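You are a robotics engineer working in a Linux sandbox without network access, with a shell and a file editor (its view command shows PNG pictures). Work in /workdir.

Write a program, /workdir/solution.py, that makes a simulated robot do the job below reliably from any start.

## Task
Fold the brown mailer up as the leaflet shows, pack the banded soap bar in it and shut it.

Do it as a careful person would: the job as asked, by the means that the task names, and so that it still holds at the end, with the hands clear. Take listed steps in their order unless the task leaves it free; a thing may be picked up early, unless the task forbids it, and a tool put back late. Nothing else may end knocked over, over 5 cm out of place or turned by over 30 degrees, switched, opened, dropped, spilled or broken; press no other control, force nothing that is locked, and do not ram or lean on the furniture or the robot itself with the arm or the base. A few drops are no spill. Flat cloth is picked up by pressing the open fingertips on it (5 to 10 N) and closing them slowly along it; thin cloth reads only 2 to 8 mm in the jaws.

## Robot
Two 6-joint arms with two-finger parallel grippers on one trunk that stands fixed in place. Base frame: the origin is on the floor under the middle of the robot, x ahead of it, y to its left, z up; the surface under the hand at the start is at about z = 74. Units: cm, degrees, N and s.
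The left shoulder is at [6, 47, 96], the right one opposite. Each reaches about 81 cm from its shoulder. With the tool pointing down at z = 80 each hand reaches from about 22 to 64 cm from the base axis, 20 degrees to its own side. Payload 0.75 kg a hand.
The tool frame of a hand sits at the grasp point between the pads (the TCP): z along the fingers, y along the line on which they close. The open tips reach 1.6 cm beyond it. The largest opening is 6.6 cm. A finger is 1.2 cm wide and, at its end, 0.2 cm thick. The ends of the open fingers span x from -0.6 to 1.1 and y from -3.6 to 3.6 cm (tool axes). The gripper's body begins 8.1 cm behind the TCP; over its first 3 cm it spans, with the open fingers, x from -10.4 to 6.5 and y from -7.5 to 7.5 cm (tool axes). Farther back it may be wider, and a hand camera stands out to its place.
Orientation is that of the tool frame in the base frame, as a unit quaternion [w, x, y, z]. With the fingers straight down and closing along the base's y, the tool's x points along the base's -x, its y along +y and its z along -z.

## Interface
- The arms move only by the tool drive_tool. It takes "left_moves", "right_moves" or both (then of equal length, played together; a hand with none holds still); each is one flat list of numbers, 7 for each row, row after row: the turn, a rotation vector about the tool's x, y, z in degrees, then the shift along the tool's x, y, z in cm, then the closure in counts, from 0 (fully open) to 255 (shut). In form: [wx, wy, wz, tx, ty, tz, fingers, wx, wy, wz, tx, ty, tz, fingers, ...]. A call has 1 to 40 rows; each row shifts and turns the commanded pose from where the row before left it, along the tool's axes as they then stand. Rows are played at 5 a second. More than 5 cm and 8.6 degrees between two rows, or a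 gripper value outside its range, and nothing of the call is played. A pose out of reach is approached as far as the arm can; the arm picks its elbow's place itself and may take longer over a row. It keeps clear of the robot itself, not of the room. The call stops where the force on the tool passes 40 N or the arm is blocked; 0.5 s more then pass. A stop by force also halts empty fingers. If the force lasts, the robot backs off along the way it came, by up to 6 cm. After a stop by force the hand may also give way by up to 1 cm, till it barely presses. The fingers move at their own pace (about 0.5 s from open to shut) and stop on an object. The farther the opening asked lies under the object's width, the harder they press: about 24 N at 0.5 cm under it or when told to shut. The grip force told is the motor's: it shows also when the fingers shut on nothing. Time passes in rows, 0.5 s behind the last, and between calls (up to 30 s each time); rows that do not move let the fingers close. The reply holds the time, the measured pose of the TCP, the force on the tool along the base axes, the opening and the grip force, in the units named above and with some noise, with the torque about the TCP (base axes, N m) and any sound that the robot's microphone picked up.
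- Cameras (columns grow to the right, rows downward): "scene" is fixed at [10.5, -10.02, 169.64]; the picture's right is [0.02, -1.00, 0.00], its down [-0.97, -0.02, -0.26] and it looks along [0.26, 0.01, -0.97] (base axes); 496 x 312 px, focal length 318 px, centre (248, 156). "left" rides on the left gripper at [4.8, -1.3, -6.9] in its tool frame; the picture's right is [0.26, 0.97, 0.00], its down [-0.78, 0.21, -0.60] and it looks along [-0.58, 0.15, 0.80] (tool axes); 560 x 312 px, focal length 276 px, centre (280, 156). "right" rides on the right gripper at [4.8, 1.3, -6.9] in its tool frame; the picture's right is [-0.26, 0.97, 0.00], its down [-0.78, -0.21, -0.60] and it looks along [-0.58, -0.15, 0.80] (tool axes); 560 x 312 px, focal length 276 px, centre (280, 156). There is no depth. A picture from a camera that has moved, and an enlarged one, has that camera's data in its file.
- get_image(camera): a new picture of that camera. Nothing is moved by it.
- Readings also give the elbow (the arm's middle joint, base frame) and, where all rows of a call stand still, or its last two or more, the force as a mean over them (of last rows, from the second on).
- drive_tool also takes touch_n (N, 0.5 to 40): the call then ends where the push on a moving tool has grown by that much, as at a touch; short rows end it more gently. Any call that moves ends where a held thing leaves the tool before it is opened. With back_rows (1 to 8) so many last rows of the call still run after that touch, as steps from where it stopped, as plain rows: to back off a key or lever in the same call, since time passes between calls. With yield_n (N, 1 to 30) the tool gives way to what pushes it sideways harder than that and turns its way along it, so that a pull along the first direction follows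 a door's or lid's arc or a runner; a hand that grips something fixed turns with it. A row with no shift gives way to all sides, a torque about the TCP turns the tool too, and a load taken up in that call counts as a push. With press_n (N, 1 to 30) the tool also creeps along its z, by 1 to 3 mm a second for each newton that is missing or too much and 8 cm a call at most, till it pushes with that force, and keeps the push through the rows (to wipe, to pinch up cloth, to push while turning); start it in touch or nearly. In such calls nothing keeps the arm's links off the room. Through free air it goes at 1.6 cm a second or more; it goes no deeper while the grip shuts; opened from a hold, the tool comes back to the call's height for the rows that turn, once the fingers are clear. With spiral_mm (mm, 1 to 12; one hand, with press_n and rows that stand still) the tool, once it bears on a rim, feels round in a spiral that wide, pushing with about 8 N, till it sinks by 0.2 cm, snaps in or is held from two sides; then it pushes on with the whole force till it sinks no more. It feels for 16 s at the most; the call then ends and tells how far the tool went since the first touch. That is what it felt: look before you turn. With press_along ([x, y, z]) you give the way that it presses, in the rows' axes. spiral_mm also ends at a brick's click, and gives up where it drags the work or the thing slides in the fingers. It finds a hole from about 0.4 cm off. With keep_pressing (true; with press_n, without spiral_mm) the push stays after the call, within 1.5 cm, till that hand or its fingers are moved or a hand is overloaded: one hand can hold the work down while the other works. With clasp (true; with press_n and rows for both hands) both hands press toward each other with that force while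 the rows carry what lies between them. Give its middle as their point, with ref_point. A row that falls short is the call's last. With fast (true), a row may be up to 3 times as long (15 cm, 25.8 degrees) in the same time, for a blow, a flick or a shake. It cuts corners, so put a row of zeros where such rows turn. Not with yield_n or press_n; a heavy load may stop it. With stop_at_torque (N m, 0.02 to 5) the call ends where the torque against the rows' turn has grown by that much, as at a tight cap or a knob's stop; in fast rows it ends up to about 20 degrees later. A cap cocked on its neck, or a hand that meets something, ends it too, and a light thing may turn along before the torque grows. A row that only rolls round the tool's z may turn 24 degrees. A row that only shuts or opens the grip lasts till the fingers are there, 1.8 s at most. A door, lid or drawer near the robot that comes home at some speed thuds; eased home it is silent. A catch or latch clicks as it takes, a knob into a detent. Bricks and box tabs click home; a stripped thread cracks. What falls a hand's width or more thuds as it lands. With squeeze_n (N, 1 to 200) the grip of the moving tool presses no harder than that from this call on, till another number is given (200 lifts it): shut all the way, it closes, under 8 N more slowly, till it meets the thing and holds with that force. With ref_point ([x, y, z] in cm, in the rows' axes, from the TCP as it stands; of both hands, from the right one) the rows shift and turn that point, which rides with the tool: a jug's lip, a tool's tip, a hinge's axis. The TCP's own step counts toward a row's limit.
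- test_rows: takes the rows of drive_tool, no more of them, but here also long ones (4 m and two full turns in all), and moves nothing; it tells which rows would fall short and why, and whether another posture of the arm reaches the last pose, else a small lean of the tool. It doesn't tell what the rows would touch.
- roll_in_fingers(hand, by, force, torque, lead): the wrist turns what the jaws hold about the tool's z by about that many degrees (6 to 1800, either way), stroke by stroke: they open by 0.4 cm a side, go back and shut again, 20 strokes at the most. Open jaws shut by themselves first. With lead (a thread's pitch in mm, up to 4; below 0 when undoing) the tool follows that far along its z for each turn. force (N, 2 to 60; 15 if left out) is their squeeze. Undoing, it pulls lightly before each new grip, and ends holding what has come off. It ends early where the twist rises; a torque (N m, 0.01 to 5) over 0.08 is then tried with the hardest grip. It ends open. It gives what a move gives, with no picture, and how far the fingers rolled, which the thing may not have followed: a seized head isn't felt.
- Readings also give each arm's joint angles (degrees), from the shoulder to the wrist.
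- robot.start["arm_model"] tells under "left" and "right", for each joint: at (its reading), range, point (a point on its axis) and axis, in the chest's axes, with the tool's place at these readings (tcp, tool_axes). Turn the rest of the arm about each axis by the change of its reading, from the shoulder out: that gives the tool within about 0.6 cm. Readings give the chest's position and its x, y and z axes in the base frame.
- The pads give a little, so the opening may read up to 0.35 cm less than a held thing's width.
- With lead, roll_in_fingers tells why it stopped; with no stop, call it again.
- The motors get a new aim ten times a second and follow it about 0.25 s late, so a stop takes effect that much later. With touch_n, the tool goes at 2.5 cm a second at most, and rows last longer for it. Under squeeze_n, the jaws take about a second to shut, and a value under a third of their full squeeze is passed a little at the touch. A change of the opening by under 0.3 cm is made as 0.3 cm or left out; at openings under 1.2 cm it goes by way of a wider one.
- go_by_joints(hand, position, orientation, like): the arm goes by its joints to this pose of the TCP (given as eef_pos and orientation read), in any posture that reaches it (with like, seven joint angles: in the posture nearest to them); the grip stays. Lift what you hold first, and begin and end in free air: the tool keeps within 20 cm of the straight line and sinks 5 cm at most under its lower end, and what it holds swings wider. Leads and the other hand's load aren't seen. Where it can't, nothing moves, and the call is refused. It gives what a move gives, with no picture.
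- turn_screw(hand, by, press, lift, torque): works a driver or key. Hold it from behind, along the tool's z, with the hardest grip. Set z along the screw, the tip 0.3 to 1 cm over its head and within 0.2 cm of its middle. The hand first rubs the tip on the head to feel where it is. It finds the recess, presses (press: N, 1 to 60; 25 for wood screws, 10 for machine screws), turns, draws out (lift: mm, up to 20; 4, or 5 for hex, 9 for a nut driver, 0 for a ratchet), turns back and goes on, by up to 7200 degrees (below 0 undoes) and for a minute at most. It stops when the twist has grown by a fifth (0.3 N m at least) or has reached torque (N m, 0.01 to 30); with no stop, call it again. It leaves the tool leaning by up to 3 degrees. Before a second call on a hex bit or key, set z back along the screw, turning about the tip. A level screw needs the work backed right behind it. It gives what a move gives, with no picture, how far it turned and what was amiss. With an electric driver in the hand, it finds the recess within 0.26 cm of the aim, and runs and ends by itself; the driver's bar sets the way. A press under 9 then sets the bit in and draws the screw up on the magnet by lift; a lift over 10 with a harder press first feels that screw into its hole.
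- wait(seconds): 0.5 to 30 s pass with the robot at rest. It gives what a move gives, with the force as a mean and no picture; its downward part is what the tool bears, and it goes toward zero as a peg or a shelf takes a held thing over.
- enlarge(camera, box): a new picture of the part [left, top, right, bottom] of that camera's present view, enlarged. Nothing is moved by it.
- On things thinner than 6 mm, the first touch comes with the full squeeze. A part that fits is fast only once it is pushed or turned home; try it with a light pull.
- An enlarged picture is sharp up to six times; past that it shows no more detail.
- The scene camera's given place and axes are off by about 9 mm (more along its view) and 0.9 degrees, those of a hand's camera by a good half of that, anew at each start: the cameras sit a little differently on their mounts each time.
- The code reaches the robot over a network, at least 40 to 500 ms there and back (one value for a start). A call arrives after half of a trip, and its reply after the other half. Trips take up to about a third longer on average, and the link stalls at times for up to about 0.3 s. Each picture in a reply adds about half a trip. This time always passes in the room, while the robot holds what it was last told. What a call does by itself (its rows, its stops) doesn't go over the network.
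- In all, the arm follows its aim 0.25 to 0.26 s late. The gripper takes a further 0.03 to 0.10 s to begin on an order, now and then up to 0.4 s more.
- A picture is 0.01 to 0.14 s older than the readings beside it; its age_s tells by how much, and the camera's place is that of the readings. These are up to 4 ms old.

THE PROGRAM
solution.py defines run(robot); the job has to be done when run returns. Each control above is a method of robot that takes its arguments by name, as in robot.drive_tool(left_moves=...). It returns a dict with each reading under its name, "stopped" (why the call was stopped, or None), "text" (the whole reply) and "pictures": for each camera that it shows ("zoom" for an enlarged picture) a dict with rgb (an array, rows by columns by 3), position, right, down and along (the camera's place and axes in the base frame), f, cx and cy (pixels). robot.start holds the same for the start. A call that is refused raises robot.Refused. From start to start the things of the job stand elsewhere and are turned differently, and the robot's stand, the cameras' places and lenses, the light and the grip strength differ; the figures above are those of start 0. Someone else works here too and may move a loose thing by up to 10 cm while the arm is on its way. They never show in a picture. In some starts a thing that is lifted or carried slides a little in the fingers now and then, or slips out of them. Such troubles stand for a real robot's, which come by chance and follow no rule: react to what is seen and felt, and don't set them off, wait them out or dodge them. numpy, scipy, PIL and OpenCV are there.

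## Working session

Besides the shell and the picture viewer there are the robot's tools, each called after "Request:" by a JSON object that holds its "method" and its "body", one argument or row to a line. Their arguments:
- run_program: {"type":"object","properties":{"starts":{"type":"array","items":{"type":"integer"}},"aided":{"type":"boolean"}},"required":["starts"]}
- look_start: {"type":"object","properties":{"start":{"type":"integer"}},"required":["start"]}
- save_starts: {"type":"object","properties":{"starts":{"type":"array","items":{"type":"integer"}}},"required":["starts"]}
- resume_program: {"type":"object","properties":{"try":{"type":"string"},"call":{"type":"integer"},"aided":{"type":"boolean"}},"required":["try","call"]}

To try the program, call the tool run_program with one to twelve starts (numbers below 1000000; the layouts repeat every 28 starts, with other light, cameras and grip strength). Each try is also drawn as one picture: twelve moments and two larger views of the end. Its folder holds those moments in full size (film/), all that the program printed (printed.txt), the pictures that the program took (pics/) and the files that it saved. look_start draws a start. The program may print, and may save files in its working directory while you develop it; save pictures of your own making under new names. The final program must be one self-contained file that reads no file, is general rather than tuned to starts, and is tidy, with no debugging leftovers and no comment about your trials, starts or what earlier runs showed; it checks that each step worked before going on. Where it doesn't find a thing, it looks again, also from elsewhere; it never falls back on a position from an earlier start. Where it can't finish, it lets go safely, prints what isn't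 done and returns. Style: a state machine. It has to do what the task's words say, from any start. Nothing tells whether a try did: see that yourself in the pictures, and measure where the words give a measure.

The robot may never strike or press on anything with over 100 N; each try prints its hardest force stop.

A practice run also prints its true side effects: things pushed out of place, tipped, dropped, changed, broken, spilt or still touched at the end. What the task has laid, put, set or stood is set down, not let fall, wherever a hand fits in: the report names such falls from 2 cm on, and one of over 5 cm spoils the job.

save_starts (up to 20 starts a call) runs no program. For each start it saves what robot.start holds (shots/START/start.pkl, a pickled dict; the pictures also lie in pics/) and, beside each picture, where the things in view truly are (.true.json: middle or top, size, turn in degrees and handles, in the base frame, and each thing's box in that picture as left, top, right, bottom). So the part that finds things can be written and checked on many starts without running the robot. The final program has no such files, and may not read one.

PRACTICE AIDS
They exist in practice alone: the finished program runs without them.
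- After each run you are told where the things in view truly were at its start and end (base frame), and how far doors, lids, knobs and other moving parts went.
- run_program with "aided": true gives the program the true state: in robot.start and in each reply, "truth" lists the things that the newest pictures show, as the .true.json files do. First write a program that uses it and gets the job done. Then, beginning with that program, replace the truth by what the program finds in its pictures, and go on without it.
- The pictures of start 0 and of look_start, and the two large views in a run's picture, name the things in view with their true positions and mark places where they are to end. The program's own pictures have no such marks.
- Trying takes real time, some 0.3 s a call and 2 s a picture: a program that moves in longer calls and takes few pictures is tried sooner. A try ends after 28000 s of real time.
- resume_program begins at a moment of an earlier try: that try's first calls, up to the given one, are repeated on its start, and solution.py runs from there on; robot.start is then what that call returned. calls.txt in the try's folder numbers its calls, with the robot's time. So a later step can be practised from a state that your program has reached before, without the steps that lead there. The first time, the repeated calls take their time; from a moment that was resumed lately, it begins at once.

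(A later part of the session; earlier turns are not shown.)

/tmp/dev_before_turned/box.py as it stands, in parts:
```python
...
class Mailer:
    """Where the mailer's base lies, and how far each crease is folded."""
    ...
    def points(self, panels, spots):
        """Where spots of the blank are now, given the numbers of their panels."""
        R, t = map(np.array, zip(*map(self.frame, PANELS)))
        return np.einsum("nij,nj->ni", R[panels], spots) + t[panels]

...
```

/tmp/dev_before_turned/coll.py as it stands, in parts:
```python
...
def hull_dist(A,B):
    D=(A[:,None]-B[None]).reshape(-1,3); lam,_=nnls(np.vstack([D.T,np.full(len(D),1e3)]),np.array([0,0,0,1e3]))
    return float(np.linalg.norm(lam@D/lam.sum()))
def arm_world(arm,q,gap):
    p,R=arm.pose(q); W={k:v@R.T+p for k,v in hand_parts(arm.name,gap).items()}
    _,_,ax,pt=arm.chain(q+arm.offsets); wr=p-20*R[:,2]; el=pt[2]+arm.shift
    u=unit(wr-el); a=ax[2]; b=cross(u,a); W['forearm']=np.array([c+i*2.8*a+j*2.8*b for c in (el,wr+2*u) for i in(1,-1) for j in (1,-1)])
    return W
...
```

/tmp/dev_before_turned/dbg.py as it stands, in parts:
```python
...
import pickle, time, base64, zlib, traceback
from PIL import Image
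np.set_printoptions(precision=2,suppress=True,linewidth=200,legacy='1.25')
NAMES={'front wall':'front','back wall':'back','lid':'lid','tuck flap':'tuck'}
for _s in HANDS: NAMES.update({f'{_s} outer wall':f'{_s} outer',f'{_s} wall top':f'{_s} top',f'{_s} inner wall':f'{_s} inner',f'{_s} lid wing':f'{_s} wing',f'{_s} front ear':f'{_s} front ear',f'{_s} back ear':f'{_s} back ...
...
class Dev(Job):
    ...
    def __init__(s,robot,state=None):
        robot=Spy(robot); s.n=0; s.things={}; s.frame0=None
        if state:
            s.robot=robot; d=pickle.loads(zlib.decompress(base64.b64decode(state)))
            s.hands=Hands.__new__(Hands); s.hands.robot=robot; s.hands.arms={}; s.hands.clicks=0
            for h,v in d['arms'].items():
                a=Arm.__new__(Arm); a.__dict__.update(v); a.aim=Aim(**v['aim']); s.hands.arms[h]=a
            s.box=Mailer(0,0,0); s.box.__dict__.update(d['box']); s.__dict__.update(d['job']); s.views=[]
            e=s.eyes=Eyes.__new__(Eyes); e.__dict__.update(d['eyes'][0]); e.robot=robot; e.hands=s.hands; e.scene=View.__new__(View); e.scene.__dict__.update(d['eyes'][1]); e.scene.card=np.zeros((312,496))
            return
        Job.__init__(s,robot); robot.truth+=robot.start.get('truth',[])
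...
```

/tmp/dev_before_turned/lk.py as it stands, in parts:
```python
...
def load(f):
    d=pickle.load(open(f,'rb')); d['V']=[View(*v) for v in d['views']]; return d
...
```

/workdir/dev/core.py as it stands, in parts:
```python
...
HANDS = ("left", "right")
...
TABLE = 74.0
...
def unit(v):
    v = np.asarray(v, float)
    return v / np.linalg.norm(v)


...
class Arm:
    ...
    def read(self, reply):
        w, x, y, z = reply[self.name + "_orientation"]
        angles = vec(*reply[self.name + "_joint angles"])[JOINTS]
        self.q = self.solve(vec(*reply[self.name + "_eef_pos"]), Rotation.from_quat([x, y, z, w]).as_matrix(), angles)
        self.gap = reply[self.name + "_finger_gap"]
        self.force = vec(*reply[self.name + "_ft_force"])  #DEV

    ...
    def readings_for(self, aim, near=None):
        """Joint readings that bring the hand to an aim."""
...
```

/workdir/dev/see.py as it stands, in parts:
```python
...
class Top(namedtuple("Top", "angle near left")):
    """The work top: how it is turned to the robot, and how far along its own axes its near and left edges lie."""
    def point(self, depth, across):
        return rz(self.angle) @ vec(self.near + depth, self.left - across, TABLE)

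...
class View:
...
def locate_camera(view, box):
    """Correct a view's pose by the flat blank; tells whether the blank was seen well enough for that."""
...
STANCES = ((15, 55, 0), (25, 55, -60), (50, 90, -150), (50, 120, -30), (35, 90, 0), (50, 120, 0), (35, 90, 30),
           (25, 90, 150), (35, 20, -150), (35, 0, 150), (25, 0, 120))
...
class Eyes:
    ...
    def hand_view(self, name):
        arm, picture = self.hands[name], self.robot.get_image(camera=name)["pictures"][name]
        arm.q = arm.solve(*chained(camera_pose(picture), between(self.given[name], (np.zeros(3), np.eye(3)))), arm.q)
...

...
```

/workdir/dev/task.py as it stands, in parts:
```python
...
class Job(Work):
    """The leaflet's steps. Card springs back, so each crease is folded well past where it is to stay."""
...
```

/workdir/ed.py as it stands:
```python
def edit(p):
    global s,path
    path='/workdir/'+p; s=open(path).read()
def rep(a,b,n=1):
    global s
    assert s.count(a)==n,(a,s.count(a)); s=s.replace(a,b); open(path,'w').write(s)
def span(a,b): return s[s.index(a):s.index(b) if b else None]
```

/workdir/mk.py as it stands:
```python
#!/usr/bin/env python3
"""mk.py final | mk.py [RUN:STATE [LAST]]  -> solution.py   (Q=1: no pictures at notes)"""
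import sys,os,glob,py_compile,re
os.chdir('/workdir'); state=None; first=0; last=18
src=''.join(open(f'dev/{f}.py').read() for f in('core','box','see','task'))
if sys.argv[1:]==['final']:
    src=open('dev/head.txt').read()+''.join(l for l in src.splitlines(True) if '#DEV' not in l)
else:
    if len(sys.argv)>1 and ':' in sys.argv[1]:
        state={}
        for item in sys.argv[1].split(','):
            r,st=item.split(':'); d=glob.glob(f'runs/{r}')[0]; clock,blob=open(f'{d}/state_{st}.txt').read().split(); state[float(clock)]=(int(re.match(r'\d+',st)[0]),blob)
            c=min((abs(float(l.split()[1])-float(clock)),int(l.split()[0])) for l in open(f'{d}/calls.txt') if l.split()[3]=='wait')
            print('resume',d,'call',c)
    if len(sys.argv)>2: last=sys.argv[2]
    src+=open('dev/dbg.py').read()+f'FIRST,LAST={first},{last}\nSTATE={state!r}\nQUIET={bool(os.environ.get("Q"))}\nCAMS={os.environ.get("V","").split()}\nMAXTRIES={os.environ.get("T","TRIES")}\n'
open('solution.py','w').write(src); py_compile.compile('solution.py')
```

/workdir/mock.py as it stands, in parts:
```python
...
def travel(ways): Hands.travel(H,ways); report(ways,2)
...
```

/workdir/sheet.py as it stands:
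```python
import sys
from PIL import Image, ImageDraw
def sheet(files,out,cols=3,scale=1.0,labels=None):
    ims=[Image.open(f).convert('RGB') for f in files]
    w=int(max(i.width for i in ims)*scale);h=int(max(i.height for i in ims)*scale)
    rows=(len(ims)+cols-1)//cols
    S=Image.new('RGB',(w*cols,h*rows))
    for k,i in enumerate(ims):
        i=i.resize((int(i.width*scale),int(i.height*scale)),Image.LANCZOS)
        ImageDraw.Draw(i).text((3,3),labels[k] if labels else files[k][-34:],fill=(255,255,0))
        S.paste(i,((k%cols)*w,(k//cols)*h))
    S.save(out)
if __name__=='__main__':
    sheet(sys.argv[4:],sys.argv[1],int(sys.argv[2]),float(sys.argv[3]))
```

```bash
cd /workdir; cat dev/see.py; cat dev/lk.py; cat runs/114*/out.txt
```

```text
# ---------------------------------------------------------------- seeing

class Top(namedtuple("Top", "angle near left")):
    """The work top: how it is turned to the robot, and how far along its own axes its near and left edges lie."""

    def point(self, depth, across):
        return rz(self.angle) @ vec(self.near + depth, self.left - across, TABLE)

    def holds(self, points, width):
        """Which points lie in the working area, which begins at the near left corner."""
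        u, v, _ = np.moveaxis(points @ rz(self.angle), -1, 0)
        return (self.near < u) & (u < self.near + 45) & (self.left - width < v) & (v < self.left)


def camera_pose(picture):
    """Place and axes (right, down, along) of a camera as its picture gives them."""
    axes = np.column_stack([picture[key] for key in ("right", "down", "along")])
    return vec(*picture["position"]), Rotation.from_matrix(axes).as_matrix()


def nudged(pose, change):
    """A pose shifted along (cm) and turned about (degrees) its own axes."""
    p, R = pose
    return p + R @ change[:3], R @ turn(change[3:])


def chained(first, second):
    return first[0] + first[1] @ second[0], first[1] @ second[1]


def between(first, second):
    """The second pose in the frame of the first."""
    return first[1].T @ (second[0] - first[0]), first[1].T @ second[1]


class View:
    """A picture, the pose that it was taken from, and what its colours say. Brown beside the work top is no card."""

    def __init__(self, picture, pose, top=None):
        self.pose, self.top, self.f, self.middle = pose, top, picture["f"], vec(picture["cx"], picture["cy"])
        rgb = cv2.GaussianBlur(picture["rgb"].astype(np.float32), (0, 0), 0.8)
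        unclipped = rgb[rgb.max(2) < 250]
        white = np.median(unclipped[unclipped[:, 2] >= np.percentile(unclipped[:, 2], 85)], axis=0)
        red, green, blue = np.moveaxis(rgb / white + 0.02, 2, 0)
        warmth, tint, light = np.log(red / blue), np.log(green / np.sqrt(red * blue)), (red + green + blue) / 3
        self.brown, self.light = red - blue, light
        self.card = ((warmth > 0.25) & (np.abs(tint) < 0.2)).astype(np.float32)
        self.bare = ((self.card == 0) & (light > 0.4)).astype(np.float32)
        self.green = (np.log(green / red) > 0.14) & (tint > 0.07) & (light > 0.2)
        rows, columns = np.indices(light.shape) + 0.5
        self.evidence = self.card * (top.holds(self.ground(np.dstack([columns, rows])), 59) if top else 1) - self.bare

    def project(self, points, pose=None):
        p, R = pose or self.pose
        q = (points - p) @ R
        return self.middle + self.f * q[..., :2] / np.maximum(q[..., 2:], 1.0)

    def ground(self, pixels, height=TABLE):
        """Where the rays through these pixels meet a level plane."""
        p, R = self.pose
        rays = (pixels - self.middle) / self.f @ R[:, :2].T + R[:, 2]
        return p + rays * (height - p[2]) / np.minimum(rays[..., 2:], -1e-3)

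    @staticmethod
    def sample(image, pixels):
        return ndimage.map_coordinates(image, [pixels[..., 1] - 0.5, pixels[..., 0] - 0.5], order=1)

    def plan(self, image, angle, along, across):
        """An image laid out on a grid of the table's plane, the grid turned by `angle`."""
        u, v = np.meshgrid(along, across, indexing="ij")
        return self.sample(image, self.project(np.dstack([u, v, np.full(u.shape, TABLE)]) @ rz(angle).T))

    def mask(self, box):
        """The pixels that the mailer covers."""
        mask = np.zeros(self.card.shape, np.uint8)
        for corners in box.faces():
            cv2.fillPoly(mask, [np.clip((self.project(corners) - 0.5) * 16, -1e5, 1e5).astype(np.int32)], 1, shift=4)
        return mask

    def contour(self, box):
        """Points on the mailer's outline in this view: their panels, spots, pixels and outward normals."""
        low, high, ahead, out = (self.project(box.points(RIM_PANEL, RIM_SPOT + step))
                                 for step in (0, CARD * UP, 0.1 * cross(UP, RIM_OUT), 0.1 * RIM_OUT))
        normals = (ahead - low)[:, ::-1] * (1, -1)
        normals *= (np.sign((normals * (out - low)).sum(1)) / (np.linalg.norm(normals, axis=1) + 1e-9))[:, None]
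        upper = (((high - low) * normals).sum(1) > 0)[:, None]
        pixels, mask = np.where(upper, high, low), self.mask(box).astype(np.float32)
        keep = ((pixels > 4) & (pixels < vec(*mask.shape[::-1]) - 4)).all(1) & (np.linalg.norm(ahead - low, axis=1) > 0.1)
        for step in (2.0, 4.0):
            keep &= self.sample(mask, pixels + step * normals) < 0.3
        return RIM_PANEL[keep], (RIM_SPOT + upper * CARD * UP)[keep], pixels[keep], normals[keep]

    def edges(self, pixels, normals, reach):
        """How far along each normal, within `reach` pixels, card gives way to bare ground (nan: nowhere)."""
        steps = np.arange(-2 * int(reach) - 6, 2 * int(reach) + 7) / 2
        line = pixels[:, None] + normals[:, None] * steps[:, None]
        brown, card, bare = (self.sample(image, line) for image in (self.brown, self.card, self.bare))
        fall = np.maximum(brown[:, 4:-8] - brown[:, 8:-4], 0)
        steps = steps[6:-6]
        merit = fall * card[:, :-12] * bare[:, 12:] * (1 - 0.4 * np.abs(steps) / reach)
        best = merit.argmax(1)
        weights = np.maximum(fall - 0.5 * fall[np.arange(len(best)), best, None], 0) * (np.abs(steps - steps[best, None]) < 1.2)
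        return np.where(merit.max(1) > 0.03, weights @ steps / (weights.sum(1) + 1e-9), np.nan)

    def scale(self, box):
        """Pixels to the cm at the mailer."""
        return self.f / np.linalg.norm(box.centre - self.pose[0])


def search(box, views, reach, swing, step=1.0):
    """The mailer moved, by up to `reach` cm and `swing` degrees, to where its outline suits the views best."""
    offsets = np.arange(-reach, reach + 1e-6, step)
    shifts = np.array([(x, y, 0) for x in offsets for y in offsets])
    yaws = np.arange(-swing, swing + 1e-6, 4 * step)
    scores = np.zeros((len(yaws), len(shifts)))
    for view in views:
        panels, spots, pixels, normals = (column[::3] for column in view.contour(box))
        points = box.points(panels, spots)
        depths = (points - view.pose[0]) @ view.pose[1][:, 2]
        outward = normals @ view.pose[1][:, :2].T * (depths / view.f * view.scale(box) * 0.7 * step)[:, None]
        for i, yaw in enumerate(yaws):
            for sign in (1, -1):
                moved = (points - sign * outward - box.centre) @ rz(yaw).T + box.centre
                scores[i] += sign * view.sample(view.evidence, view.project(moved + shifts[:, None])).sum(1)
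    i, k = np.unravel_index(scores.argmax(), scores.shape)
    return Mailer(*(box.place + (*shifts[k, :2], yaws[i])), box.folds)


def align(views, build, leeway, reaches=(1.2, 0.9, 0.6, 0.4, 0.3, 0.3)):
    """Fit the mailer's outline to the views.

    `build` makes a mailer and the views' poses from numbers that stray from zero by about `leeway`.
    Gives the best numbers, and how many points of the outline were met of how many that were in sight."""
    leeway, x = np.asarray(leeway, float), np.zeros(len(leeway))
    for reach in reaches:
        box, poses = build(x)
        matches, seen = [], 0
        for view, pose in zip(views, poses):
            view.pose = pose
            panels, spots, pixels, normals = view.contour(box)
            offsets = view.edges(pixels, normals, max(reach * view.scale(box), 2))
            found = np.isfinite(offsets)
            seen += (found | (view.sample(np.abs(view.evidence), pixels + 3 * normals) > 0.5)).sum()
            matches.append((panels[found], spots[found], (pixels + normals * offsets[:, None])[found], normals[found] / view.scale(box)))

        def misses(numbers):
            trial, trial_poses = build(numbers)
            return np.concatenate([((view.project(trial.points(panels, spots), pose) - pixels) * normals).sum(1)
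                                   for view, pose, (panels, spots, pixels, normals) in zip(views, trial_poses, matches)])
        miss = misses(x)
        slopes = np.column_stack([(misses(x + step) - miss) * 100 for step in np.diag(leeway / 100)])
        change = np.zeros(len(x))
        for _ in range(4):
            weights = 1 / ((0.25 * reach + 0.1) ** 2 * (1 + ((miss + slopes @ change) / (0.25 * reach)) ** 2))
            change = -np.linalg.solve(slopes.T * weights @ slopes + np.eye(len(x)), slopes.T * weights @ miss + x / leeway)
        x = x + change * leeway
    for view, pose in zip(views, build(x)[1]):
        view.pose = pose
    return x, int((np.abs(miss + slopes @ change) < 0.15).sum()), int(seen)


def locate_camera(view, box):
    """Correct a view's pose by the flat blank; tells whether the blank was seen well enough for that."""
    seeming = search(box, [view], 6, 12)
    back = rz(box.yaw - seeming.yaw)
    guess = box.centre + back @ (view.pose[0] - seeming.centre), back @ view.pose[1]
    _, met, seen = align([view], lambda x: (box, [nudged(guess, x)]), [1.5] * 3 + [3] * 3, (1.5, 1.2, 0.9, 0.6, 0.4, 0.3, 0.2, 0.2))
    return met > max(50, 0.7 * seen)


def follow(box, views, panels=()):
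    """The mailer's place and the folds of these panels as the views have them, and the share of its outline that fits."""
    poses, count = [view.pose for view in views], 3 + len(panels)

    def build(x):
        folds = {**box.folds, **{panel: box.folds[panel] + change for panel, change in zip(panels, x[3:])}}
        return Mailer(*(box.place + x[:3]), folds), [nudged(pose, vec(0, 0, 0, *x[count + 3 * i:][:3])) for i, pose in enumerate(poses)]
    x, met, seen = align(views, build, [2, 2, 5] + [8] * len(panels) + [0.15] * 3 * len(views))
    for view, pose in zip(views, poses):
        view.pose = pose
    return build(x)[0], met / max(seen, 60)


def likeliest(box, views, choices):
    """Of these sets of folds, the one with which the mailer covers the most card and the least bare ground."""
    def merit(folds):
        trial = Mailer(*box.place, {**box.folds, **folds})
        covered = sum(view.evidence[view.mask(trial) > 0].sum() / view.scale(box) ** 2 for view in views)
        return covered - 0.02 * sum(abs(angle - box.folds[panel]) for panel, angle in folds.items())
    return max(choices, key=merit)


def possible_folds(part):
    """The ways in which a panel, a whole side wall, or the lid with its tuck flap may stand."""
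    if part == "closure":
        tucked = [(lid, np.interp(lid, (60, 72, 91), (113, 101, 88))) for lid in np.arange(61.0, 92, 5)]
        return [{"lid": lid, "tuck": tuck} for lid, tuck in tucked + [(lid, 70.0) for lid in np.arange(-60.0, 86, 5)]]
    if part in HANDS:
        loose = [(outer, curl / 2, curl / 2) for outer in range(0, 75, 10) for curl in range(0, 130, 30)]
        return [*(side_folds(part, *angles) for angles in loose), locked_folds(part)]
    low, high = {"lid": (-65, 95), "tuck": (0, 130)}.get(part, (-25, 115) if " " in part else (0, 110))
    return [{part: float(angle)} for angle in range(low, high + 1, 5)]


def track(box, views, parts=(), reach=12, swing=24):
    """Find the mailer again, these parts newly folded; gives it and the share of its outline that fits."""
    for step in (1.0, 0.5):
        box = search(box, views, reach, swing, step)
        for part in parts:
            if not box.locked(part):
                box.folds.update(likeliest(box, views, possible_folds(part)))
        free = [panel for panel, angle in box.folds.items() if abs(angle) > 2 and not box.locked(panel)]
        box, fit = follow(box, views, free)
        reach, swing = 1.0, 2.0
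    return box, fit


def find_top(scene, views):
    """The work top ends where the scene turns dark, and on its left where a wooden table begins."""
    depths, widths, steps = np.arange(12, 36, 0.5), np.arange(-15, 42, 0.25), {}
    for angle in range(-45, 46, 15):
        light = scene.plan(scene.light, angle, depths, np.arange(-70, 25))
        steps[angle] = ((light[3:] > 0.55) & (light[:-3] < 0.72 * light[3:])).sum(1)
    angle = max(steps, key=lambda angle: steps[angle].max())
    near, ends = depths[np.argmax(steps[angle] > 0.8 * steps[angle].max())] + 1.0, 0
    for view in views:
        bare, wood = (view.plan(image, angle, near + np.arange(3, 38), widths) > 0.5 for image in (view.bare, view.card))
        ends += (bare[:, :-24] & bare[:, 2:-22] & ~bare[:, 6:-18] & wood[:, 14:-10] & wood[:, 24:]).sum(0)
    if ends.max() < 12:
        raise Trouble("the work top's edges are not in sight")
    return Top(angle, near, widths[ends.argmax()] + 1.0)


SOAP = vec(10.5, 5.1, 3.0)
CUBE = np.array([(x, y, z) for x in (-0.5, 0.5) for y in (-0.5, 0.5) for z in (0, 1)])
Soap = namedtuple("Soap", "centre yaw size miss")


def find_soap(views):
    """Fit the soap bar, lying on any of its faces, to the green in the views; None if there is none."""
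    blobs = []
    for view in views:
        count, labels, stats, _ = cv2.connectedComponentsWithStats(cv2.morphologyEx(view.green.astype(np.uint8), cv2.MORPH_OPEN, np.ones((2, 2))))
        rows, columns = np.nonzero((labels > 0) & (stats[labels, cv2.CC_STAT_AREA] > 12))
        pixels = np.column_stack([columns, rows]) + 0.5
        spots = view.ground(pixels, TABLE + 2.5)
        near = view.top.holds(spots + rz(view.top.angle) @ (5, 0, 0), 72)
        if near.sum() > 40:
            near &= np.linalg.norm(spots - np.median(spots[near], axis=0), axis=1) < 11
            blobs.append((view, pixels[near], spots[near]))
    if not blobs:
        return None
    ways = np.array([(cos(a), sin(a)) for a in range(0, 360, 15)]).T
    spots = max((spots for *_, spots in blobs), key=len)
    (x, y), (first, second), heading = cv2.minAreaRect(spots[:, :2].astype(np.float32))

    def misses(place, size):
        corners = CUBE * size @ rz(place[2]).T + (*place[:2], TABLE)
        beyond = [((view.project(corners) @ ways).max(0) - (pixels @ ways).max(0) - 1) * np.linalg.norm(corners[0] - view.pose[0]) / view.f
                  for view, pixels, _ in blobs]
        return np.concatenate(beyond) - 0.2
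    fits = [(least_squares(misses, (x, y, heading + 90 * (second > first)), args=(size,), loss="soft_l1", f_scale=0.15), size)
            for size in (SOAP, SOAP[[0, 2, 1]], SOAP[[1, 2, 0]])]
    fit, size = min(fits, key=lambda pair: pair[0].cost * pair[1][2])
    return Soap(vec(*fit.x[:2], TABLE), (fit.x[2] + 90) % 180 - 90, size, np.median(np.abs(fit.fun)))


def soap_in_place(soap, view):
    """Whether the green that a close view shows lies where the soap bar was found."""
    corners = CUBE * (soap.size + (2.0, 1.0, 0.2)) @ rz(soap.yaw).T + soap.centre
    outline = cv2.fillConvexPoly(np.zeros(view.green.shape, np.uint8), cv2.convexHull(view.project(corners).astype(np.int32)), 1)
    pixels = np.argwhere(view.green)
    near = pixels[np.linalg.norm(view.ground(pixels[:, ::-1] + 0.5) - soap.centre, axis=1) < 16]
    return outline[tuple(near.T)].sum() > max(1500, 0.97 * len(near))


def soap_inside(box, views):
    """Whether the soap bar is seen lying in the tray."""
    spots = np.concatenate([view.ground(np.argwhere(view.green)[:, ::-1] + 0.5, TABLE + CARD + SOAP[2]) for view in views])
    spots = np.abs((spots - box.centre) @ rz(box.yaw))
    near, within = (spots[:, :2] < (16, 20)).all(1).sum(), (spots[:, :2] < (5.0, 8.0)).all(1).sum()
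    return within > max(80, 0.9 * near)


# How the hands are held to look at the mailer: (lean, bearing, roll)
WATCH, LOW = (10, 70, 70), (36, 88, 88)
STANCES = ((15, 55, 0), (25, 55, -60), (50, 90, -150), (50, 120, -30), (35, 90, 0), (50, 120, 0), (35, 90, 30),
           (25, 90, 150), (35, 20, -150), (35, 0, 150), (25, 0, 120))
# How far an arm may be off its readings: joints (degrees), base (cm), camera mount (cm, degrees)
ARM_LEEWAY = vec(0.7, 0.4, 0.6, 2.5, 2.5, 1.5, 0.8, 0.3, 0.15, 0.5, 0.5, 0.5, 0.6, 0.6, 0.6)


class Eyes:
    """The three cameras, and where they truly are."""

    def __init__(self, robot, hands):
        self.robot, self.hands = robot, hands
        pictures = robot.start["pictures"]
        self.given = {name: between(hands[name].pose(), camera_pose(pictures[name])) for name in HANDS}
        self.mounts = dict(self.given)
        self.scene, self.top = View(pictures["scene"], camera_pose(pictures["scene"])), None

    def hand_view(self, name):
        arm, picture = self.hands[name], self.robot.get_image(camera=name)["pictures"][name]
        arm.q = arm.solve(*chained(camera_pose(picture), between(self.given[name], (np.zeros(3), np.eye(3)))), arm.q)
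        return View(picture, chained(arm.pose(), self.mounts[name]), self.top)

    def scene_view(self, middle, radius):
        """The scene camera's view, enlarged to what lies within `radius` of a point."""
        size = vec(*self.scene.card.shape[::-1])
        half = np.minimum(size / size[1] * radius * self.scene.f / np.linalg.norm(middle - self.scene.pose[0]), size / 2)
        centre = np.clip(self.scene.project(middle), half, size - half)
        reply = self.robot.enlarge(camera="scene", box=[int(round(v)) for v in (*(centre - half), *(centre + half))])
        return View(reply["pictures"]["zoom"], self.scene.pose, self.top)

    def views(self, box):
        return [*map(self.hand_view, HANDS), self.scene_view(box.point(3, 0, 4), 24)]

    def stance(self, name, stance, target, distance):
        """Aim of an open hand whose camera has the target a little above its fingertips."""
        R, (offset, axes) = slanted(name, *stance), self.given[name]
        return Aim(target - R @ (distance * axes @ unit((0, -0.2, 1)) + offset), R, OPEN, at=(0, 0, 0))

    def sightings(self, name, box):
        """Joint readings and true camera poses of a hand that looks at the flat blank from all round."""
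        found = []
        for stance in STANCES:
            self.hands.travel({name: self.stance(name, stance, np.clip(box.point(3, 0, 0), (30, -9, 0), (42, 4, TABLE)), 24)})
            view = self.hand_view(name)
            if locate_camera(view, box):
                found.append((self.hands[name].q, view.pose))
        return found

    def calibrate(self, box, sightings):
        """Fit both arms and the blank's place to the sightings, leaving out those that disagree; gives the blank."""
        def unpack(x):
            return Mailer(*(box.place + 3 * x[:3])), dict(zip(HANDS, x[3:].reshape(2, -1) * ARM_LEEWAY))

        def misses(x):
            blank, arms = unpack(x)
            rows = []
            for name, errors in arms.items():
                for q, pose in sightings[name]:
                    p, R = self.hands[name].chain(q + errors[:6])[:2]
                    p, R = chained((p + errors[6:9], R), nudged(self.given[name], errors[9:]))
                    true_p, true_R = chained((blank.centre, rz(blank.yaw)), between((box.centre, rz(box.yaw)), pose))
                    rows.append([*(p - true_p + 18 * (R - true_R)[:, 2]), *(0.3 * rotvec(R @ true_R.T))])
            return np.array(rows)
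        x = np.zeros(33)
        while True:
            x = least_squares(lambda x: np.append(misses(x) / 0.1, x), x, loss="soft_l1", f_scale=2.0).x
            sizes = np.linalg.norm(misses(x)[:, :3], axis=1)
            print("   sizes", sizes.round(2))  #DEV
            if sizes.max() < 0.4:
                break
            name, index = [(name, i) for name in HANDS for i in range(len(sightings[name]))][sizes.argmax()]
            del sightings[name][index]
            if len(sightings[name]) < 7:
                raise Trouble("the views of the blank do not agree")
        blank, arms = unpack(x)
        for name, errors in arms.items():
            self.hands[name].correct(errors[:6], errors[6:9])
            self.mounts[name] = nudged(self.given[name], errors[9:])
        return blank
import pickle,time,sys,glob
exec(''.join(open(f'/workdir/dev/{f}.py').read() for f in('core','box','see')))
np.set_printoptions(precision=2,suppress=True,linewidth=200)
def draw(view,pic,box,txt='',all=False):
    im=pic['rgb'].copy(); im[view.evidence==0]//=4; im[view.evidence==0]*=3
    _,_,px,n=view.contour(box)
    if all:
        for c in box.faces(): cv2.polylines(im,[((view.project(c)-.5)*16).astype(np.int32)],True,(0,255,255),1,cv2.LINE_AA,4)
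    for u in px: cv2.circle(im,(int(u[0]),int(u[1])),1,(255,0,0),-1)
    cv2.putText(im,txt,(5,20),0,0.6,(255,255,0),2); return im
def load(f):
    d=pickle.load(open(f,'rb')); d['V']=[View(*v) for v in d['views']]; return d
def show(rows,scale=1.0): cv2.imwrite('/tmp/s.png',cv2.resize(np.vstack([np.hstack(r) for r in rows])[:,:,::-1],None,fx=scale,fy=scale,interpolation=cv2.INTER_AREA))
def fl(f): return ' '.join(f'{k if " " not in k else "".join(w[0] for w in k.split())}={v:.0f}' for k,v in f.items() if abs(v)>1.5)
== 0 find the flat mailer 
   survey [44.73  6.77 27.12] [44.73  6.77 27.12] [44.67  6.59 27.13] 7
   survey [44.73  6.77 27.12] [44.73  6.77 27.12] [44.66  6.6  27.12] 10
   calibrated [43.1   6.79 26.02] [7, 10]
   frame off [ 1.   -0.51 -0.98]
   top Top(angle=45, near=24.5, left=-2.0)
== 0 find the flat mailer 
   survey [39.08  7.92 34.8 ] [39.08  7.92 34.8 ] [39.14  7.93 34.81] 7
   survey [39.08  7.92 34.8 ] [39.08  7.92 34.8 ] [39.14  7.93 34.81] 10
   calibrated [39.27  8.09 34.9 ] [7, 10]
   frame off [-0.33  0.39 -0.1 ]
   top Top(angle=45, near=24.5, left=-0.5)
== 0 find the flat mailer 
   survey [ 32.37   1.38 -31.88] [ 32.37   1.38 -31.88] [ 32.5    1.4  -31.89] 10
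   survey [ 32.37   1.38 -31.88] [ 32.37   1.38 -31.88] [ 32.51   1.39 -31.88] 11
   calibrated [ 32.13   1.17 -31.44] [10, 11]
   frame off [-0.17  0.27  0.56]
   top Top(angle=0, near=20.0, left=24.5)
```

```bash
cd /workdir; ls runs/114_start15/pics | grep png | tr '\n' ' '; python3 sheet.py /tmp/s.png 4 0.55 $(ls runs/114_start15/pics/*_left.png | head -12)
```

```text
000_left.png 000_right.png 000_scene.png 002_zoom.png 005_left.png 007_left.png 010_left.png 013_left.png 015_left.png 018_left.png 020_left.png 023_left.png 025_left.png 028_left.png 030_left.png 033_zoom.png 035_right.png 038_right.png 040_right.png 044_right.png 046_right.png 049_right.png 051_right.png 054_right.png 056_right.png 059_right.png 061_right.png 064_zoom.png 065_zoom.png 068_left.png 069_right.png 070_zoom.png 072_left.png 073_right.png 074_zoom.png 
```

View /tmp/s.png

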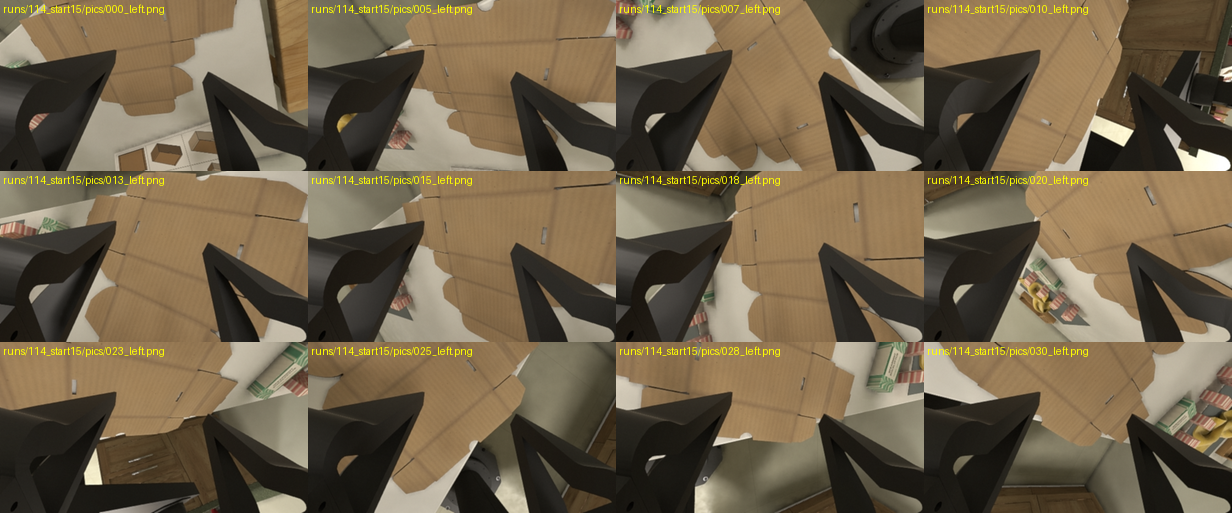

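```bash
cd /workdir; cat > /tmp/e.py <<'EOF'
exec(open('/workdir/ed.py').read()); edit('dev/see.py')
rep('''        found = []
        for stance in STANCES:
            self.hands.travel({name: self.stance(name, stance, np.clip(box.point(3, 0, 0), (30, -9, 0), (42, 4, TABLE)), 24)})
            view = self.hand_view(name)
            if locate_camera(view, box):
                found.append((self.hands[name].q, view.pose))
        return found
''','''        arm, found = self.hands[name], {}
        target = np.maximum(box.point(3, 0, 0), (30, -np.inf, 0))
        outward = (target - arm.points[1]) * (1, 1, 0)
        target -= unit(outward) * max(np.linalg.norm(outward) - 63, 0)
        for distance in (24, 29):
            for stance in [stance for stance in STANCES if stance not in found and len(found) < 9]:
                self.hands.travel({name: self.stance(name, stance, target, distance)})
                view = self.hand_view(name)
                if locate_camera(view, box):
                    found[stance] = arm.q, view.pose
        return list(found.values())
''')
edit('dev/dbg.py')
rep("from PIL import Image\n","from PIL import Image\nimport copyreg; copyreg.pickle(Top,lambda t:(tuple,(tuple(t),)))\n")
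rep("e.robot=robot; e.hands","e.top=Top(*e.top); e.robot=robot; e.hands")
edit('dev/lk.py')
rep("[View(*v) for v in d['views']]","[View(*v[:2],Top(*v[2]) if isinstance(v[2],tuple) else Top(0,19.5,v[2])) for v in d['views']]")
EOF
python3 /tmp/e.py
cat > /tmp/t14.py <<'EOF'
import sys,pickle,json,glob
exec(''.join(open(f'/workdir/dev/{f}.py').read() for f in('core','box','see','task','coll')))
np.set_printoptions(precision=0,suppress=True,linewidth=200)
class Rob:
    start=pickle.load(open('/workdir/shots/15/start.pkl','rb'))
job=Job(Rob()); H=job.hands
for pl in [(43,7,26),(39,8,35),(27,-8,30),(27,4,-30),(40,-8,-20),(40,4,20),(50,-5,0),(25,10,0)]:
    box=Mailer(*pl)
    for name in HANDS:
        arm=H[name]; target = np.maximum(box.point(3, 0, 0), (30, -np.inf, 0)); outward = (target - arm.points[1]) * (1, 1, 0); target -= unit(outward) * max(np.linalg.norm(outward) - 63, 0)
        for d in (24,29):
            for st in STANCES:
                aim=job.eyes.stance(name,st,target,d)
                try:
                    q=arm.readings_for(aim); W=arm_world(arm,q,6.6)
                    m=min((hull_dist(A,ROOM[n]),k,n) for k,A in W.items() for n in('beam','leaflet'))
                    if m[0]<3 or q[4]<12 or abs(q[3])>165: print(pl,name,d,st,q,m)
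                except Trouble as e: print(pl,name,d,st,e)
EOF
python3 /tmp/t14.py
```

```text
(50, -5, 0) right 24 (50, 90, -150) [ 17.  52.  62.  56.  62. 141.] (2.7922653953688505, 'cam', 'leaflet')
(50, -5, 0) right 24 (50, 120, -30) [21. 58. 43. 45. 83. 37.] (0.26474751766361426, 'dummy', 'leaflet')
(50, -5, 0) right 24 (50, 120, 0) [18. 60. 43. 49. 90.  3.] (7.251857904112427e-15, 'dummy', 'leaflet')
(50, -5, 0) right 29 (50, 90, -150) [ 14.  52.  56.  53.  68. 144.] (2.9638225368060973, 'finger+1', 'leaflet')
(50, -5, 0) right 29 (50, 120, -30) [18. 53. 43. 45. 87. 38.] (2.283232071128729, 'dummy', 'leaflet')
(50, -5, 0) right 29 (50, 120, 0) [15. 55. 46. 48. 94.  2.] (2.309065280850413, 'dummy', 'leaflet')
```

```bash
cd /workdir; cat > /tmp/e.py <<'EOF'
exec(open('/workdir/ed.py').read()); edit('dev/see.py')
rep('''np.maximum(box.point(3, 0, 0), (30, -np.inf, 0))''','''np.clip(box.point(3, 0, 0), (30, -15, 0), (45, 15, TABLE))''')
EOF
python3 /tmp/e.py; Q=1 ./mk.py
```

```text
(no output)
```

Request:
{"method": "run_program", "body": {
  "starts": [15,27,3],
  "aided": true
}}

```text
start 15: the program ran to its end; ended at 701 s after 368 calls; force stops 5, the hardest at 40 N; side effects: none; picture: runs/115_start15/film.png
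truly, at the start (base frame, cm): brown mailer middle [42.1, 7.3, 74.1], turned -63.0 degrees; banded soap bar middle [62.3, -13.3, 75.5], turned 25.0 degrees; brown mailer inside top [42.5, 7.5, 74.3], turned -63.0 degrees; brown mailer left outer wall middle [36.9, 17.7, 74.1], turned to -0.0 degrees (shut 90.0, open 0.0); brown mailer left wall top middle [35.5, 20.4, 74.1], turned to -0.0 degrees (shut 90.0, open 0.0); brown mailer left front ear middle [30.4, 13.4, 74.1], turned to -0.0 degrees (shut 90.0, open 0.0); brown mailer left back ear middle [44.2, 20.4, 74.1], turned to 0.0 degrees (shut 90.0, open 0.0); brown mailer left inner wall middle [34.1, 23.1, 74.1], turned to -0.0 degrees (shut 90.0, open 0.0); brown mailer front wall middle [35.1, 3.8, 74.1], turned to 0.0 degrees (shut 90.0, open 0.0); brown mailer back wall middle [49.2, 10.9, 74.1], turned to -0.0 degrees (shut 90.0, open 0.0); brown mailer left lid wing middle [51.7, 23.1, 74.1], turned to 0.0 degrees (shut 90.0, open 0.0); brown mailer lid middle [56.1, 14.4, 74.1], turned to -0.0 degrees (shut 90.0, open 0.0); brown mailer right outer wall middle [47.4, -3.0, 74.1], turned to -0.0 degrees (shut 90.0, open 0.0); brown mailer right front ear middle [40.1, -5.8, 74.1], turned to -0.0 degrees (shut 90.0, open 0.0); brown mailer right back ear middle [53.9, 1.3, 74.1], turned to 0.0 degrees (shut 90.0, open 0.0); brown mailer right wall top middle [48.8, -5.8, 74.1], turned to -0.0 degrees (shut 90.0, open 0.0)
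truly, at the end (base frame, cm): brown mailer middle [42.5, 7.1, 74.1], turned -71.0 degrees; banded soap bar middle [62.3, -13.3, 75.5], turned 25.0 degrees; brown mailer inside top [42.9, 7.2, 74.3], turned -71.0 degrees; brown mailer left inner wall middle [36.8, 23.8, 74.2], turned to -0.0 degrees (shut 90.0, open 0.0); brown mailer right front ear middle [38.7, -5.6, 74.3], turned to 0.0 degrees (shut 90.0, open 0.0); brown mailer left wall top middle [37.7, 21.0, 74.2], turned to 0.1 degrees (shut 90.0, open 0.0); brown mailer left outer wall middle [38.7, 18.0, 74.2], turned to 0.1 degrees (shut 90.0, open 0.0); brown mailer left front ear middle [31.7, 14.7, 74.3], turned to 0.0 degrees (shut 90.0, open 0.0); brown mailer front wall middle [35.1, 4.5, 74.3], turned to 2.2 degrees (shut 90.0, open 0.0); brown mailer right wall top middle [47.3, -6.8, 74.2], turned to 0.1 degrees (shut 90.0, open 0.0); brown mailer right outer wall middle [46.3, -3.9, 74.2], turned to 0.1 degrees (shut 90.0, open 0.0); brown mailer right inner wall middle [48.3, -9.6, 74.2], turned to 0.0 degrees (shut 90.0, open 0.0); brown mailer left back ear middle [46.4, 19.7, 74.2], turned to 0.1 degrees (shut 90.0, open 0.0); brown mailer right back ear middle [53.4, -0.5, 74.2], turned to 0.1 degrees (shut 90.0, open 0.0); brown mailer left lid wing middle [54.2, 21.4, 74.2], turned to 0.1 degrees (shut 90.0, open 0.0); brown mailer back wall middle [50.0, 9.7, 74.2], turned to 0.0 degrees (shut 90.0, open 0.0)
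truly, parts that move: brown mailer left outer wall turns from 90 (shut) to 0 (open) degrees: -0 at the start, -0 to 0.1 on the way, 0.1 at the end; brown mailer left wall top turns from 90 (shut) to 0 (open) degrees: -0 at the start, -0 to 0.1 on the way, 0.1 at the end; brown mailer left front ear turns from 90 (shut) to 0 (open) degrees: -0 at the start, -0 to -0 on the way, 0 at the end; brown mailer left back ear turns from 90 (shut) to 0 (open) degrees: 0 at the start, 0 to 0.1 on the way, 0.1 at the end; brown mailer left inner wall turns from 90 (shut) to 0 (open) degrees: -0 at the start, -0 to -0 on the way, -0 at the end; brown mailer front wall turns from 90 (shut) to 0 (open) degrees: 0 at the start, 0 to 14.5 on the way, 2.2 at the end; brown mailer back wall turns from 90 (shut) to 0 (open) degrees: -0 at the start, -0 to -0 on the way, 0 at the end; brown mailer left lid wing turns from 90 (shut) to 0 (open) degrees: 0 at the start, 0 to 0.1 on the way, 0.1 at the end
   sizes [0.29 0.09 0.13 0.24 0.14 0.2  0.32 0.2  0.14 0.11 0.08 0.13 0.05 0.04 0.04 0.12 0.04 0.03 0.07]
lift the front wall: stopped in row 11 (right hand): the force on the tool passed its limit at 40 N (the readings are from after the stop); the commanded pose is now the measured one
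lift the front wall: stopped in row 17 (right hand): the force on the tool passed its limit at 40 N (the readings are from after the stop); the commanded pose is now the measured one
lift the front wall: stopped in row 19 (right hand): the force on the tool passed its limit at 40 N (the readings are from after the stop); the commanded pose is now the measured one
lift the front wall: stopped in row 18 (right hand): the force on the tool passed its limit at 40 N (the readings are from after the stop); the commanded pose is now the measured one
lift the front wall: stopped in row 15 (right hand): the force on the tool passed its limit at 40 N (the readings are from after the stop); the commanded pose is now the measured one

start 27: the program ran to its end; ended at 636 s after 377 calls; force stops 6, the hardest at 40 N; side effects: none; picture: runs/115_start27/film.png
truly, at the start (base frame, cm): brown mailer middle [39.6, 7.7, 74.1], turned -55.0 degrees; banded soap bar middle [64.4, -12.1, 75.5], turned -128.0 degrees; brown mailer inside top [40.0, 7.9, 74.3], turned -55.0 degrees; brown mailer left outer wall middle [33.0, 17.2, 74.1], turned to -0.0 degrees (shut 90.0, open 0.0); brown mailer left wall top middle [31.2, 19.7, 74.1], turned to -0.0 degrees (shut 90.0, open 0.0); brown mailer left front ear middle [27.1, 12.1, 74.1], turned to -0.0 degrees (shut 90.0, open 0.0); brown mailer left inner wall middle [29.5, 22.2, 74.1], turned to -0.0 degrees (shut 90.0, open 0.0); brown mailer left back ear middle [39.9, 20.9, 74.1], turned to 0.0 degrees (shut 90.0, open 0.0); brown mailer front wall middle [33.2, 3.2, 74.1], turned to 0.0 degrees (shut 90.0, open 0.0); brown mailer back wall middle [46.1, 12.2, 74.1], turned to -0.0 degrees (shut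 90.0, open 0.0); brown mailer left lid wing middle [47.0, 24.6, 74.1], turned to 0.0 degrees (shut 90.0, open 0.0); brown mailer lid middle [52.5, 16.6, 74.1], turned to -0.0 degrees (shut 90.0, open 0.0); brown mailer right front ear middle [39.4, -5.6, 74.1], turned to -0.0 degrees (shut 90.0, open 0.0); brown mailer right outer wall middle [46.2, -1.8, 74.1], turned to -0.0 degrees (shut 90.0, open 0.0); brown mailer right back ear middle [52.1, 3.3, 74.1], turned to 0.0 degrees (shut 90.0, open 0.0); brown mailer right wall top middle [48.0, -4.4, 74.1], turned to -0.0 degrees (shut 90.0, open 0.0)
truly, at the end (base frame, cm): brown mailer middle [43.2, 6.3, 74.1], turned -72.0 degrees; banded soap bar middle [64.4, -12.1, 75.5], turned -128.0 degrees; brown mailer inside top [43.6, 6.4, 74.3], turned -72.0 degrees; brown mailer left inner wall middle [37.9, 23.1, 74.2], turned to 0.0 degrees (shut 90.0, open 0.0); brown mailer right front ear middle [39.1, -6.3, 74.2], turned to 0.0 degrees (shut 90.0, open 0.0); brown mailer left wall top middle [38.8, 20.3, 74.2], turned to 0.1 degrees (shut 90.0, open 0.0); brown mailer left outer wall middle [39.7, 17.3, 74.2], turned to 0.1 degrees (shut 90.0, open 0.0); brown mailer left front ear middle [32.6, 14.1, 74.2], turned to 0.0 degrees (shut 90.0, open 0.0); brown mailer front wall middle [35.7, 3.9, 74.2], turned to 0.0 degrees (shut 90.0, open 0.0); brown mailer right wall top middle [47.7, -7.7, 74.2], turned to 0.0 degrees (shut 90.0, open 0.0); brown mailer right outer wall middle [46.8, -4.8, 74.2], turned to 0.1 degrees (shut 90.0, open 0.0); brown mailer right inner wall middle [48.6, -10.6, 74.2], turned to -0.0 degrees (shut 90.0, open 0.0); brown mailer left back ear middle [47.4, 18.8, 74.2], turned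 to 0.1 degrees (shut 90.0, open 0.0); brown mailer left lid wing middle [55.3, 20.3, 74.2], turned to 0.0 degrees (shut 90.0, open 0.0); brown mailer right back ear middle [53.9, -1.6, 74.2], turned to 0.0 degrees (shut 90.0, open 0.0); brown mailer back wall middle [50.8, 8.7, 74.2], turned to 0.0 degrees (shut 90.0, open 0.0)
truly, parts that move: brown mailer left outer wall turns from 90 (shut) to 0 (open) degrees: -0 at the start, -0 to 0.1 on the way, 0.1 at the end; brown mailer left wall top turns from 90 (shut) to 0 (open) degrees: -0 at the start, -0 to 0.1 on the way, 0.1 at the end; brown mailer left front ear turns from 90 (shut) to 0 (open) degrees: -0 at the start, -0 to -0 on the way, 0 at the end; brown mailer left inner wall turns from 90 (shut) to 0 (open) degrees: -0 at the start, -0 to -0 on the way, 0 at the end; brown mailer left back ear turns from 90 (shut) to 0 (open) degrees: 0 at the start, 0 to 0.1 on the way, 0.1 at the end; brown mailer front wall turns from 90 (shut) to 0 (open) degrees: 0 at the start, 0 to 13.1 on the way, 0 at the end; brown mailer back wall turns from 90 (shut) to 0 (open) degrees: -0 at the start, -0 to -0 on the way, 0 at the end; brown mailer left lid wing turns from 90 (shut) to 0 (open) degrees: 0 at the start, 0 to 0 on the way, 0 at the end
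   sizes [0.06 0.09 0.06 0.11 0.05 0.07 0.05 0.11 0.2  0.23 0.86 0.12 0.13 0.11 0.11 0.14 0.15 0.06 0.19]
   sizes [0.06 0.09 0.06 0.11 0.05 0.06 0.05 0.11 0.16 0.25 0.05 0.1  0.05 0.08 0.18 0.13 0.09 0.16]
lift the front wall: stopped in row 16 (right hand): the force on the tool passed its limit at 40 N (the readings are from after the stop); the commanded pose is now the measured one
held up right [-0.05 -0.17 -0.5 ] 240.0
lift the front wall: stopped in row 17 (right hand): the force on the tool passed its limit at 40 N (the readings are from after the stop); the commanded pose is now the measured one
lift the front wall: stopped in row 16 (right hand): the force on the tool passed its limit at 40 N (the readings are from after the stop); the commanded pose is now the measured one
lift the front wall: stopped in row 13 (right hand): the force on the tool passed its limit at 40 N (the readings are from after the stop); the commanded pose is now the measured one
lift the front wall: stopped in row 19 (right hand): the force on the tool passed its limit at 40 N (the readings are from after the stop); the commanded pose is now the measured one
lift the front wall: stopped in row 19 (right hand): the force on the tool passed its limit at 40 N (the readings are from after the stop); the commanded pose is now the measured one

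start 3: the program ran to its end; ended at 1268 s after 619 calls; force stops 0; side effects: none; picture: runs/115_start3/film.png
truly, at the start (base frame, cm): brown mailer middle [32.3, 0.9, 74.1], turned -122.0 degrees; banded soap bar middle [32.6, -26.7, 75.5], turned -7.0 degrees; brown mailer inside top [32.6, 0.7, 74.3], turned -122.0 degrees; brown mailer left front ear middle [31.4, 14.1, 74.1], turned to -0.0 degrees (shut 90.0, open 0.0); brown mailer left outer wall middle [38.4, 10.7, 74.1], turned to -0.0 degrees (shut 90.0, open 0.0); brown mailer left wall top middle [40.1, 13.3, 74.1], turned to -0.0 degrees (shut 90.0, open 0.0); brown mailer left inner wall middle [41.7, 15.9, 74.1], turned to -0.0 degrees (shut 90.0, open 0.0); brown mailer front wall middle [25.6, 5.1, 74.1], turned to 0.0 degrees (shut 90.0, open 0.0); brown mailer left back ear middle [44.5, 5.9, 74.1], turned to 0.0 degrees (shut 90.0, open 0.0); brown mailer back wall middle [39.0, -3.3, 74.1], turned to -0.0 degrees (shut 90.0, open 0.0); brown mailer left lid wing middle [50.7, 0.8, 74.1], turned to 0.0 degrees (shut 90.0, open 0.0); brown mailer right front ear middle [20.0, -4.1, 74.1], turned to -0.0 degrees (shut 90.0, open 0.0); brown mailer right outer wall middle [26.1, -8.9, 74.1], turned to -0.0 degrees (shut 90.0, open 0.0); brown mailer lid middle [45.5, -7.4, 74.1], turned to -0.0 degrees (shut 90.0, open 0.0); brown mailer right back ear middle [33.2, -12.3, 74.1], turned to 0.0 degrees (shut 90.0, open 0.0); brown mailer right inner wall middle [22.9, -14.1, 74.1], turned to -0.0 degrees (shut 90.0, open 0.0)
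truly, at the end (base frame, cm): guest soap middle [32.8, -37.0, 76.7], turned -92.0 degrees; guest soap middle [26.8, -37.0, 76.7], turned -87.0 degrees; guest soap middle [38.8, -37.0, 76.7], turned -88.0 degrees; guest soap middle [44.8, -37.0, 76.7], turned -93.0 degrees; brown mailer right wall top middle [32.8, -11.9, 79.7], turned to 80.8 degrees (shut 90.0, open 0.0); brown mailer right outer wall middle [32.8, -12.2, 76.9], turned to 89.6 degrees (shut 90.0, open 0.0); brown mailer right inner wall middle [32.8, -11.5, 77.1], turned to 98.4 degrees (shut 90.0, open 0.0); brown mailer left wall top middle [32.4, 5.1, 79.7], turned to 87.3 degrees (shut 90.0, open 0.0); brown mailer left outer wall middle [32.3, 5.5, 76.9], turned to 89.5 degrees (shut 90.0, open 0.0); brown mailer left inner wall middle [32.4, 4.7, 77.0], turned to 91.9 degrees (shut 90.0, open 0.0); brown mailer lid middle [32.6, -3.4, 79.4], turned to 91.5 degrees (shut 90.0, open 0.0); brown mailer front wall middle [27.4, -3.5, 76.9], turned to 89.3 degrees (shut 90.0, open 0.0); brown mailer tuck flap middle [27.7, -3.5, 76.8], turned to 88.0 degrees (shut 90.0, open 0.0); brown mailer back wall middle [37.7, -3.2, 76.9], turned to 91.2 degrees (shut 90.0, open 0.0); washcloth middle [34.1, -57.7, 76.0], its own corners [[35.4, -57.5, 74.5], [42.8, -65.9, 74.5], [22.0, -57.0, 74.5], [34.5, -43.8, 74.6]], 40% lying open
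truly, parts that move: brown mailer left front ear turns from 90 (shut) to 0 (open) degrees: -0 at the start, -8.4 to 147.1 on the way, 89.4 at the end; brown mailer left outer wall turns from 90 (shut) to 0 (open) degrees: -0 at the start, -0 to 90.5 on the way, 89.5 at the end; brown mailer left wall top turns from 90 (shut) to 0 (open) degrees: -0 at the start, -0 to 93.4 on the way, 87.3 at the end; brown mailer left inner wall turns from 90 (shut) to 0 (open) degrees: -0 at the start, -0 to 111.4 on the way, 91.9 at the end; brown mailer front wall turns from 90 (shut) to 0 (open) degrees: 0 at the start, 0 to 138.8 on the way, 89.3 at the end; brown mailer left back ear turns from 90 (shut) to 0 (open) degrees: 0 at the start, -28 to 138.5 on the way, 89.4 at the end; brown mailer back wall turns from 90 (shut) to 0 (open) degrees: -0 at the start, -0 to 148.3 on the way, 91.2 at the end; brown mailer left lid wing turns from 90 (shut) to 0 (open) degrees: 0 at the start, 0 to 162.2 on the way, 93.5 at the end
   sizes [0.05 0.11 0.05 0.06 0.07 0.12 0.2  0.03 0.13 0.14 0.12 0.08 0.14 0.04 0.04 0.04 0.08 0.15 0.08 0.09 0.08]
```

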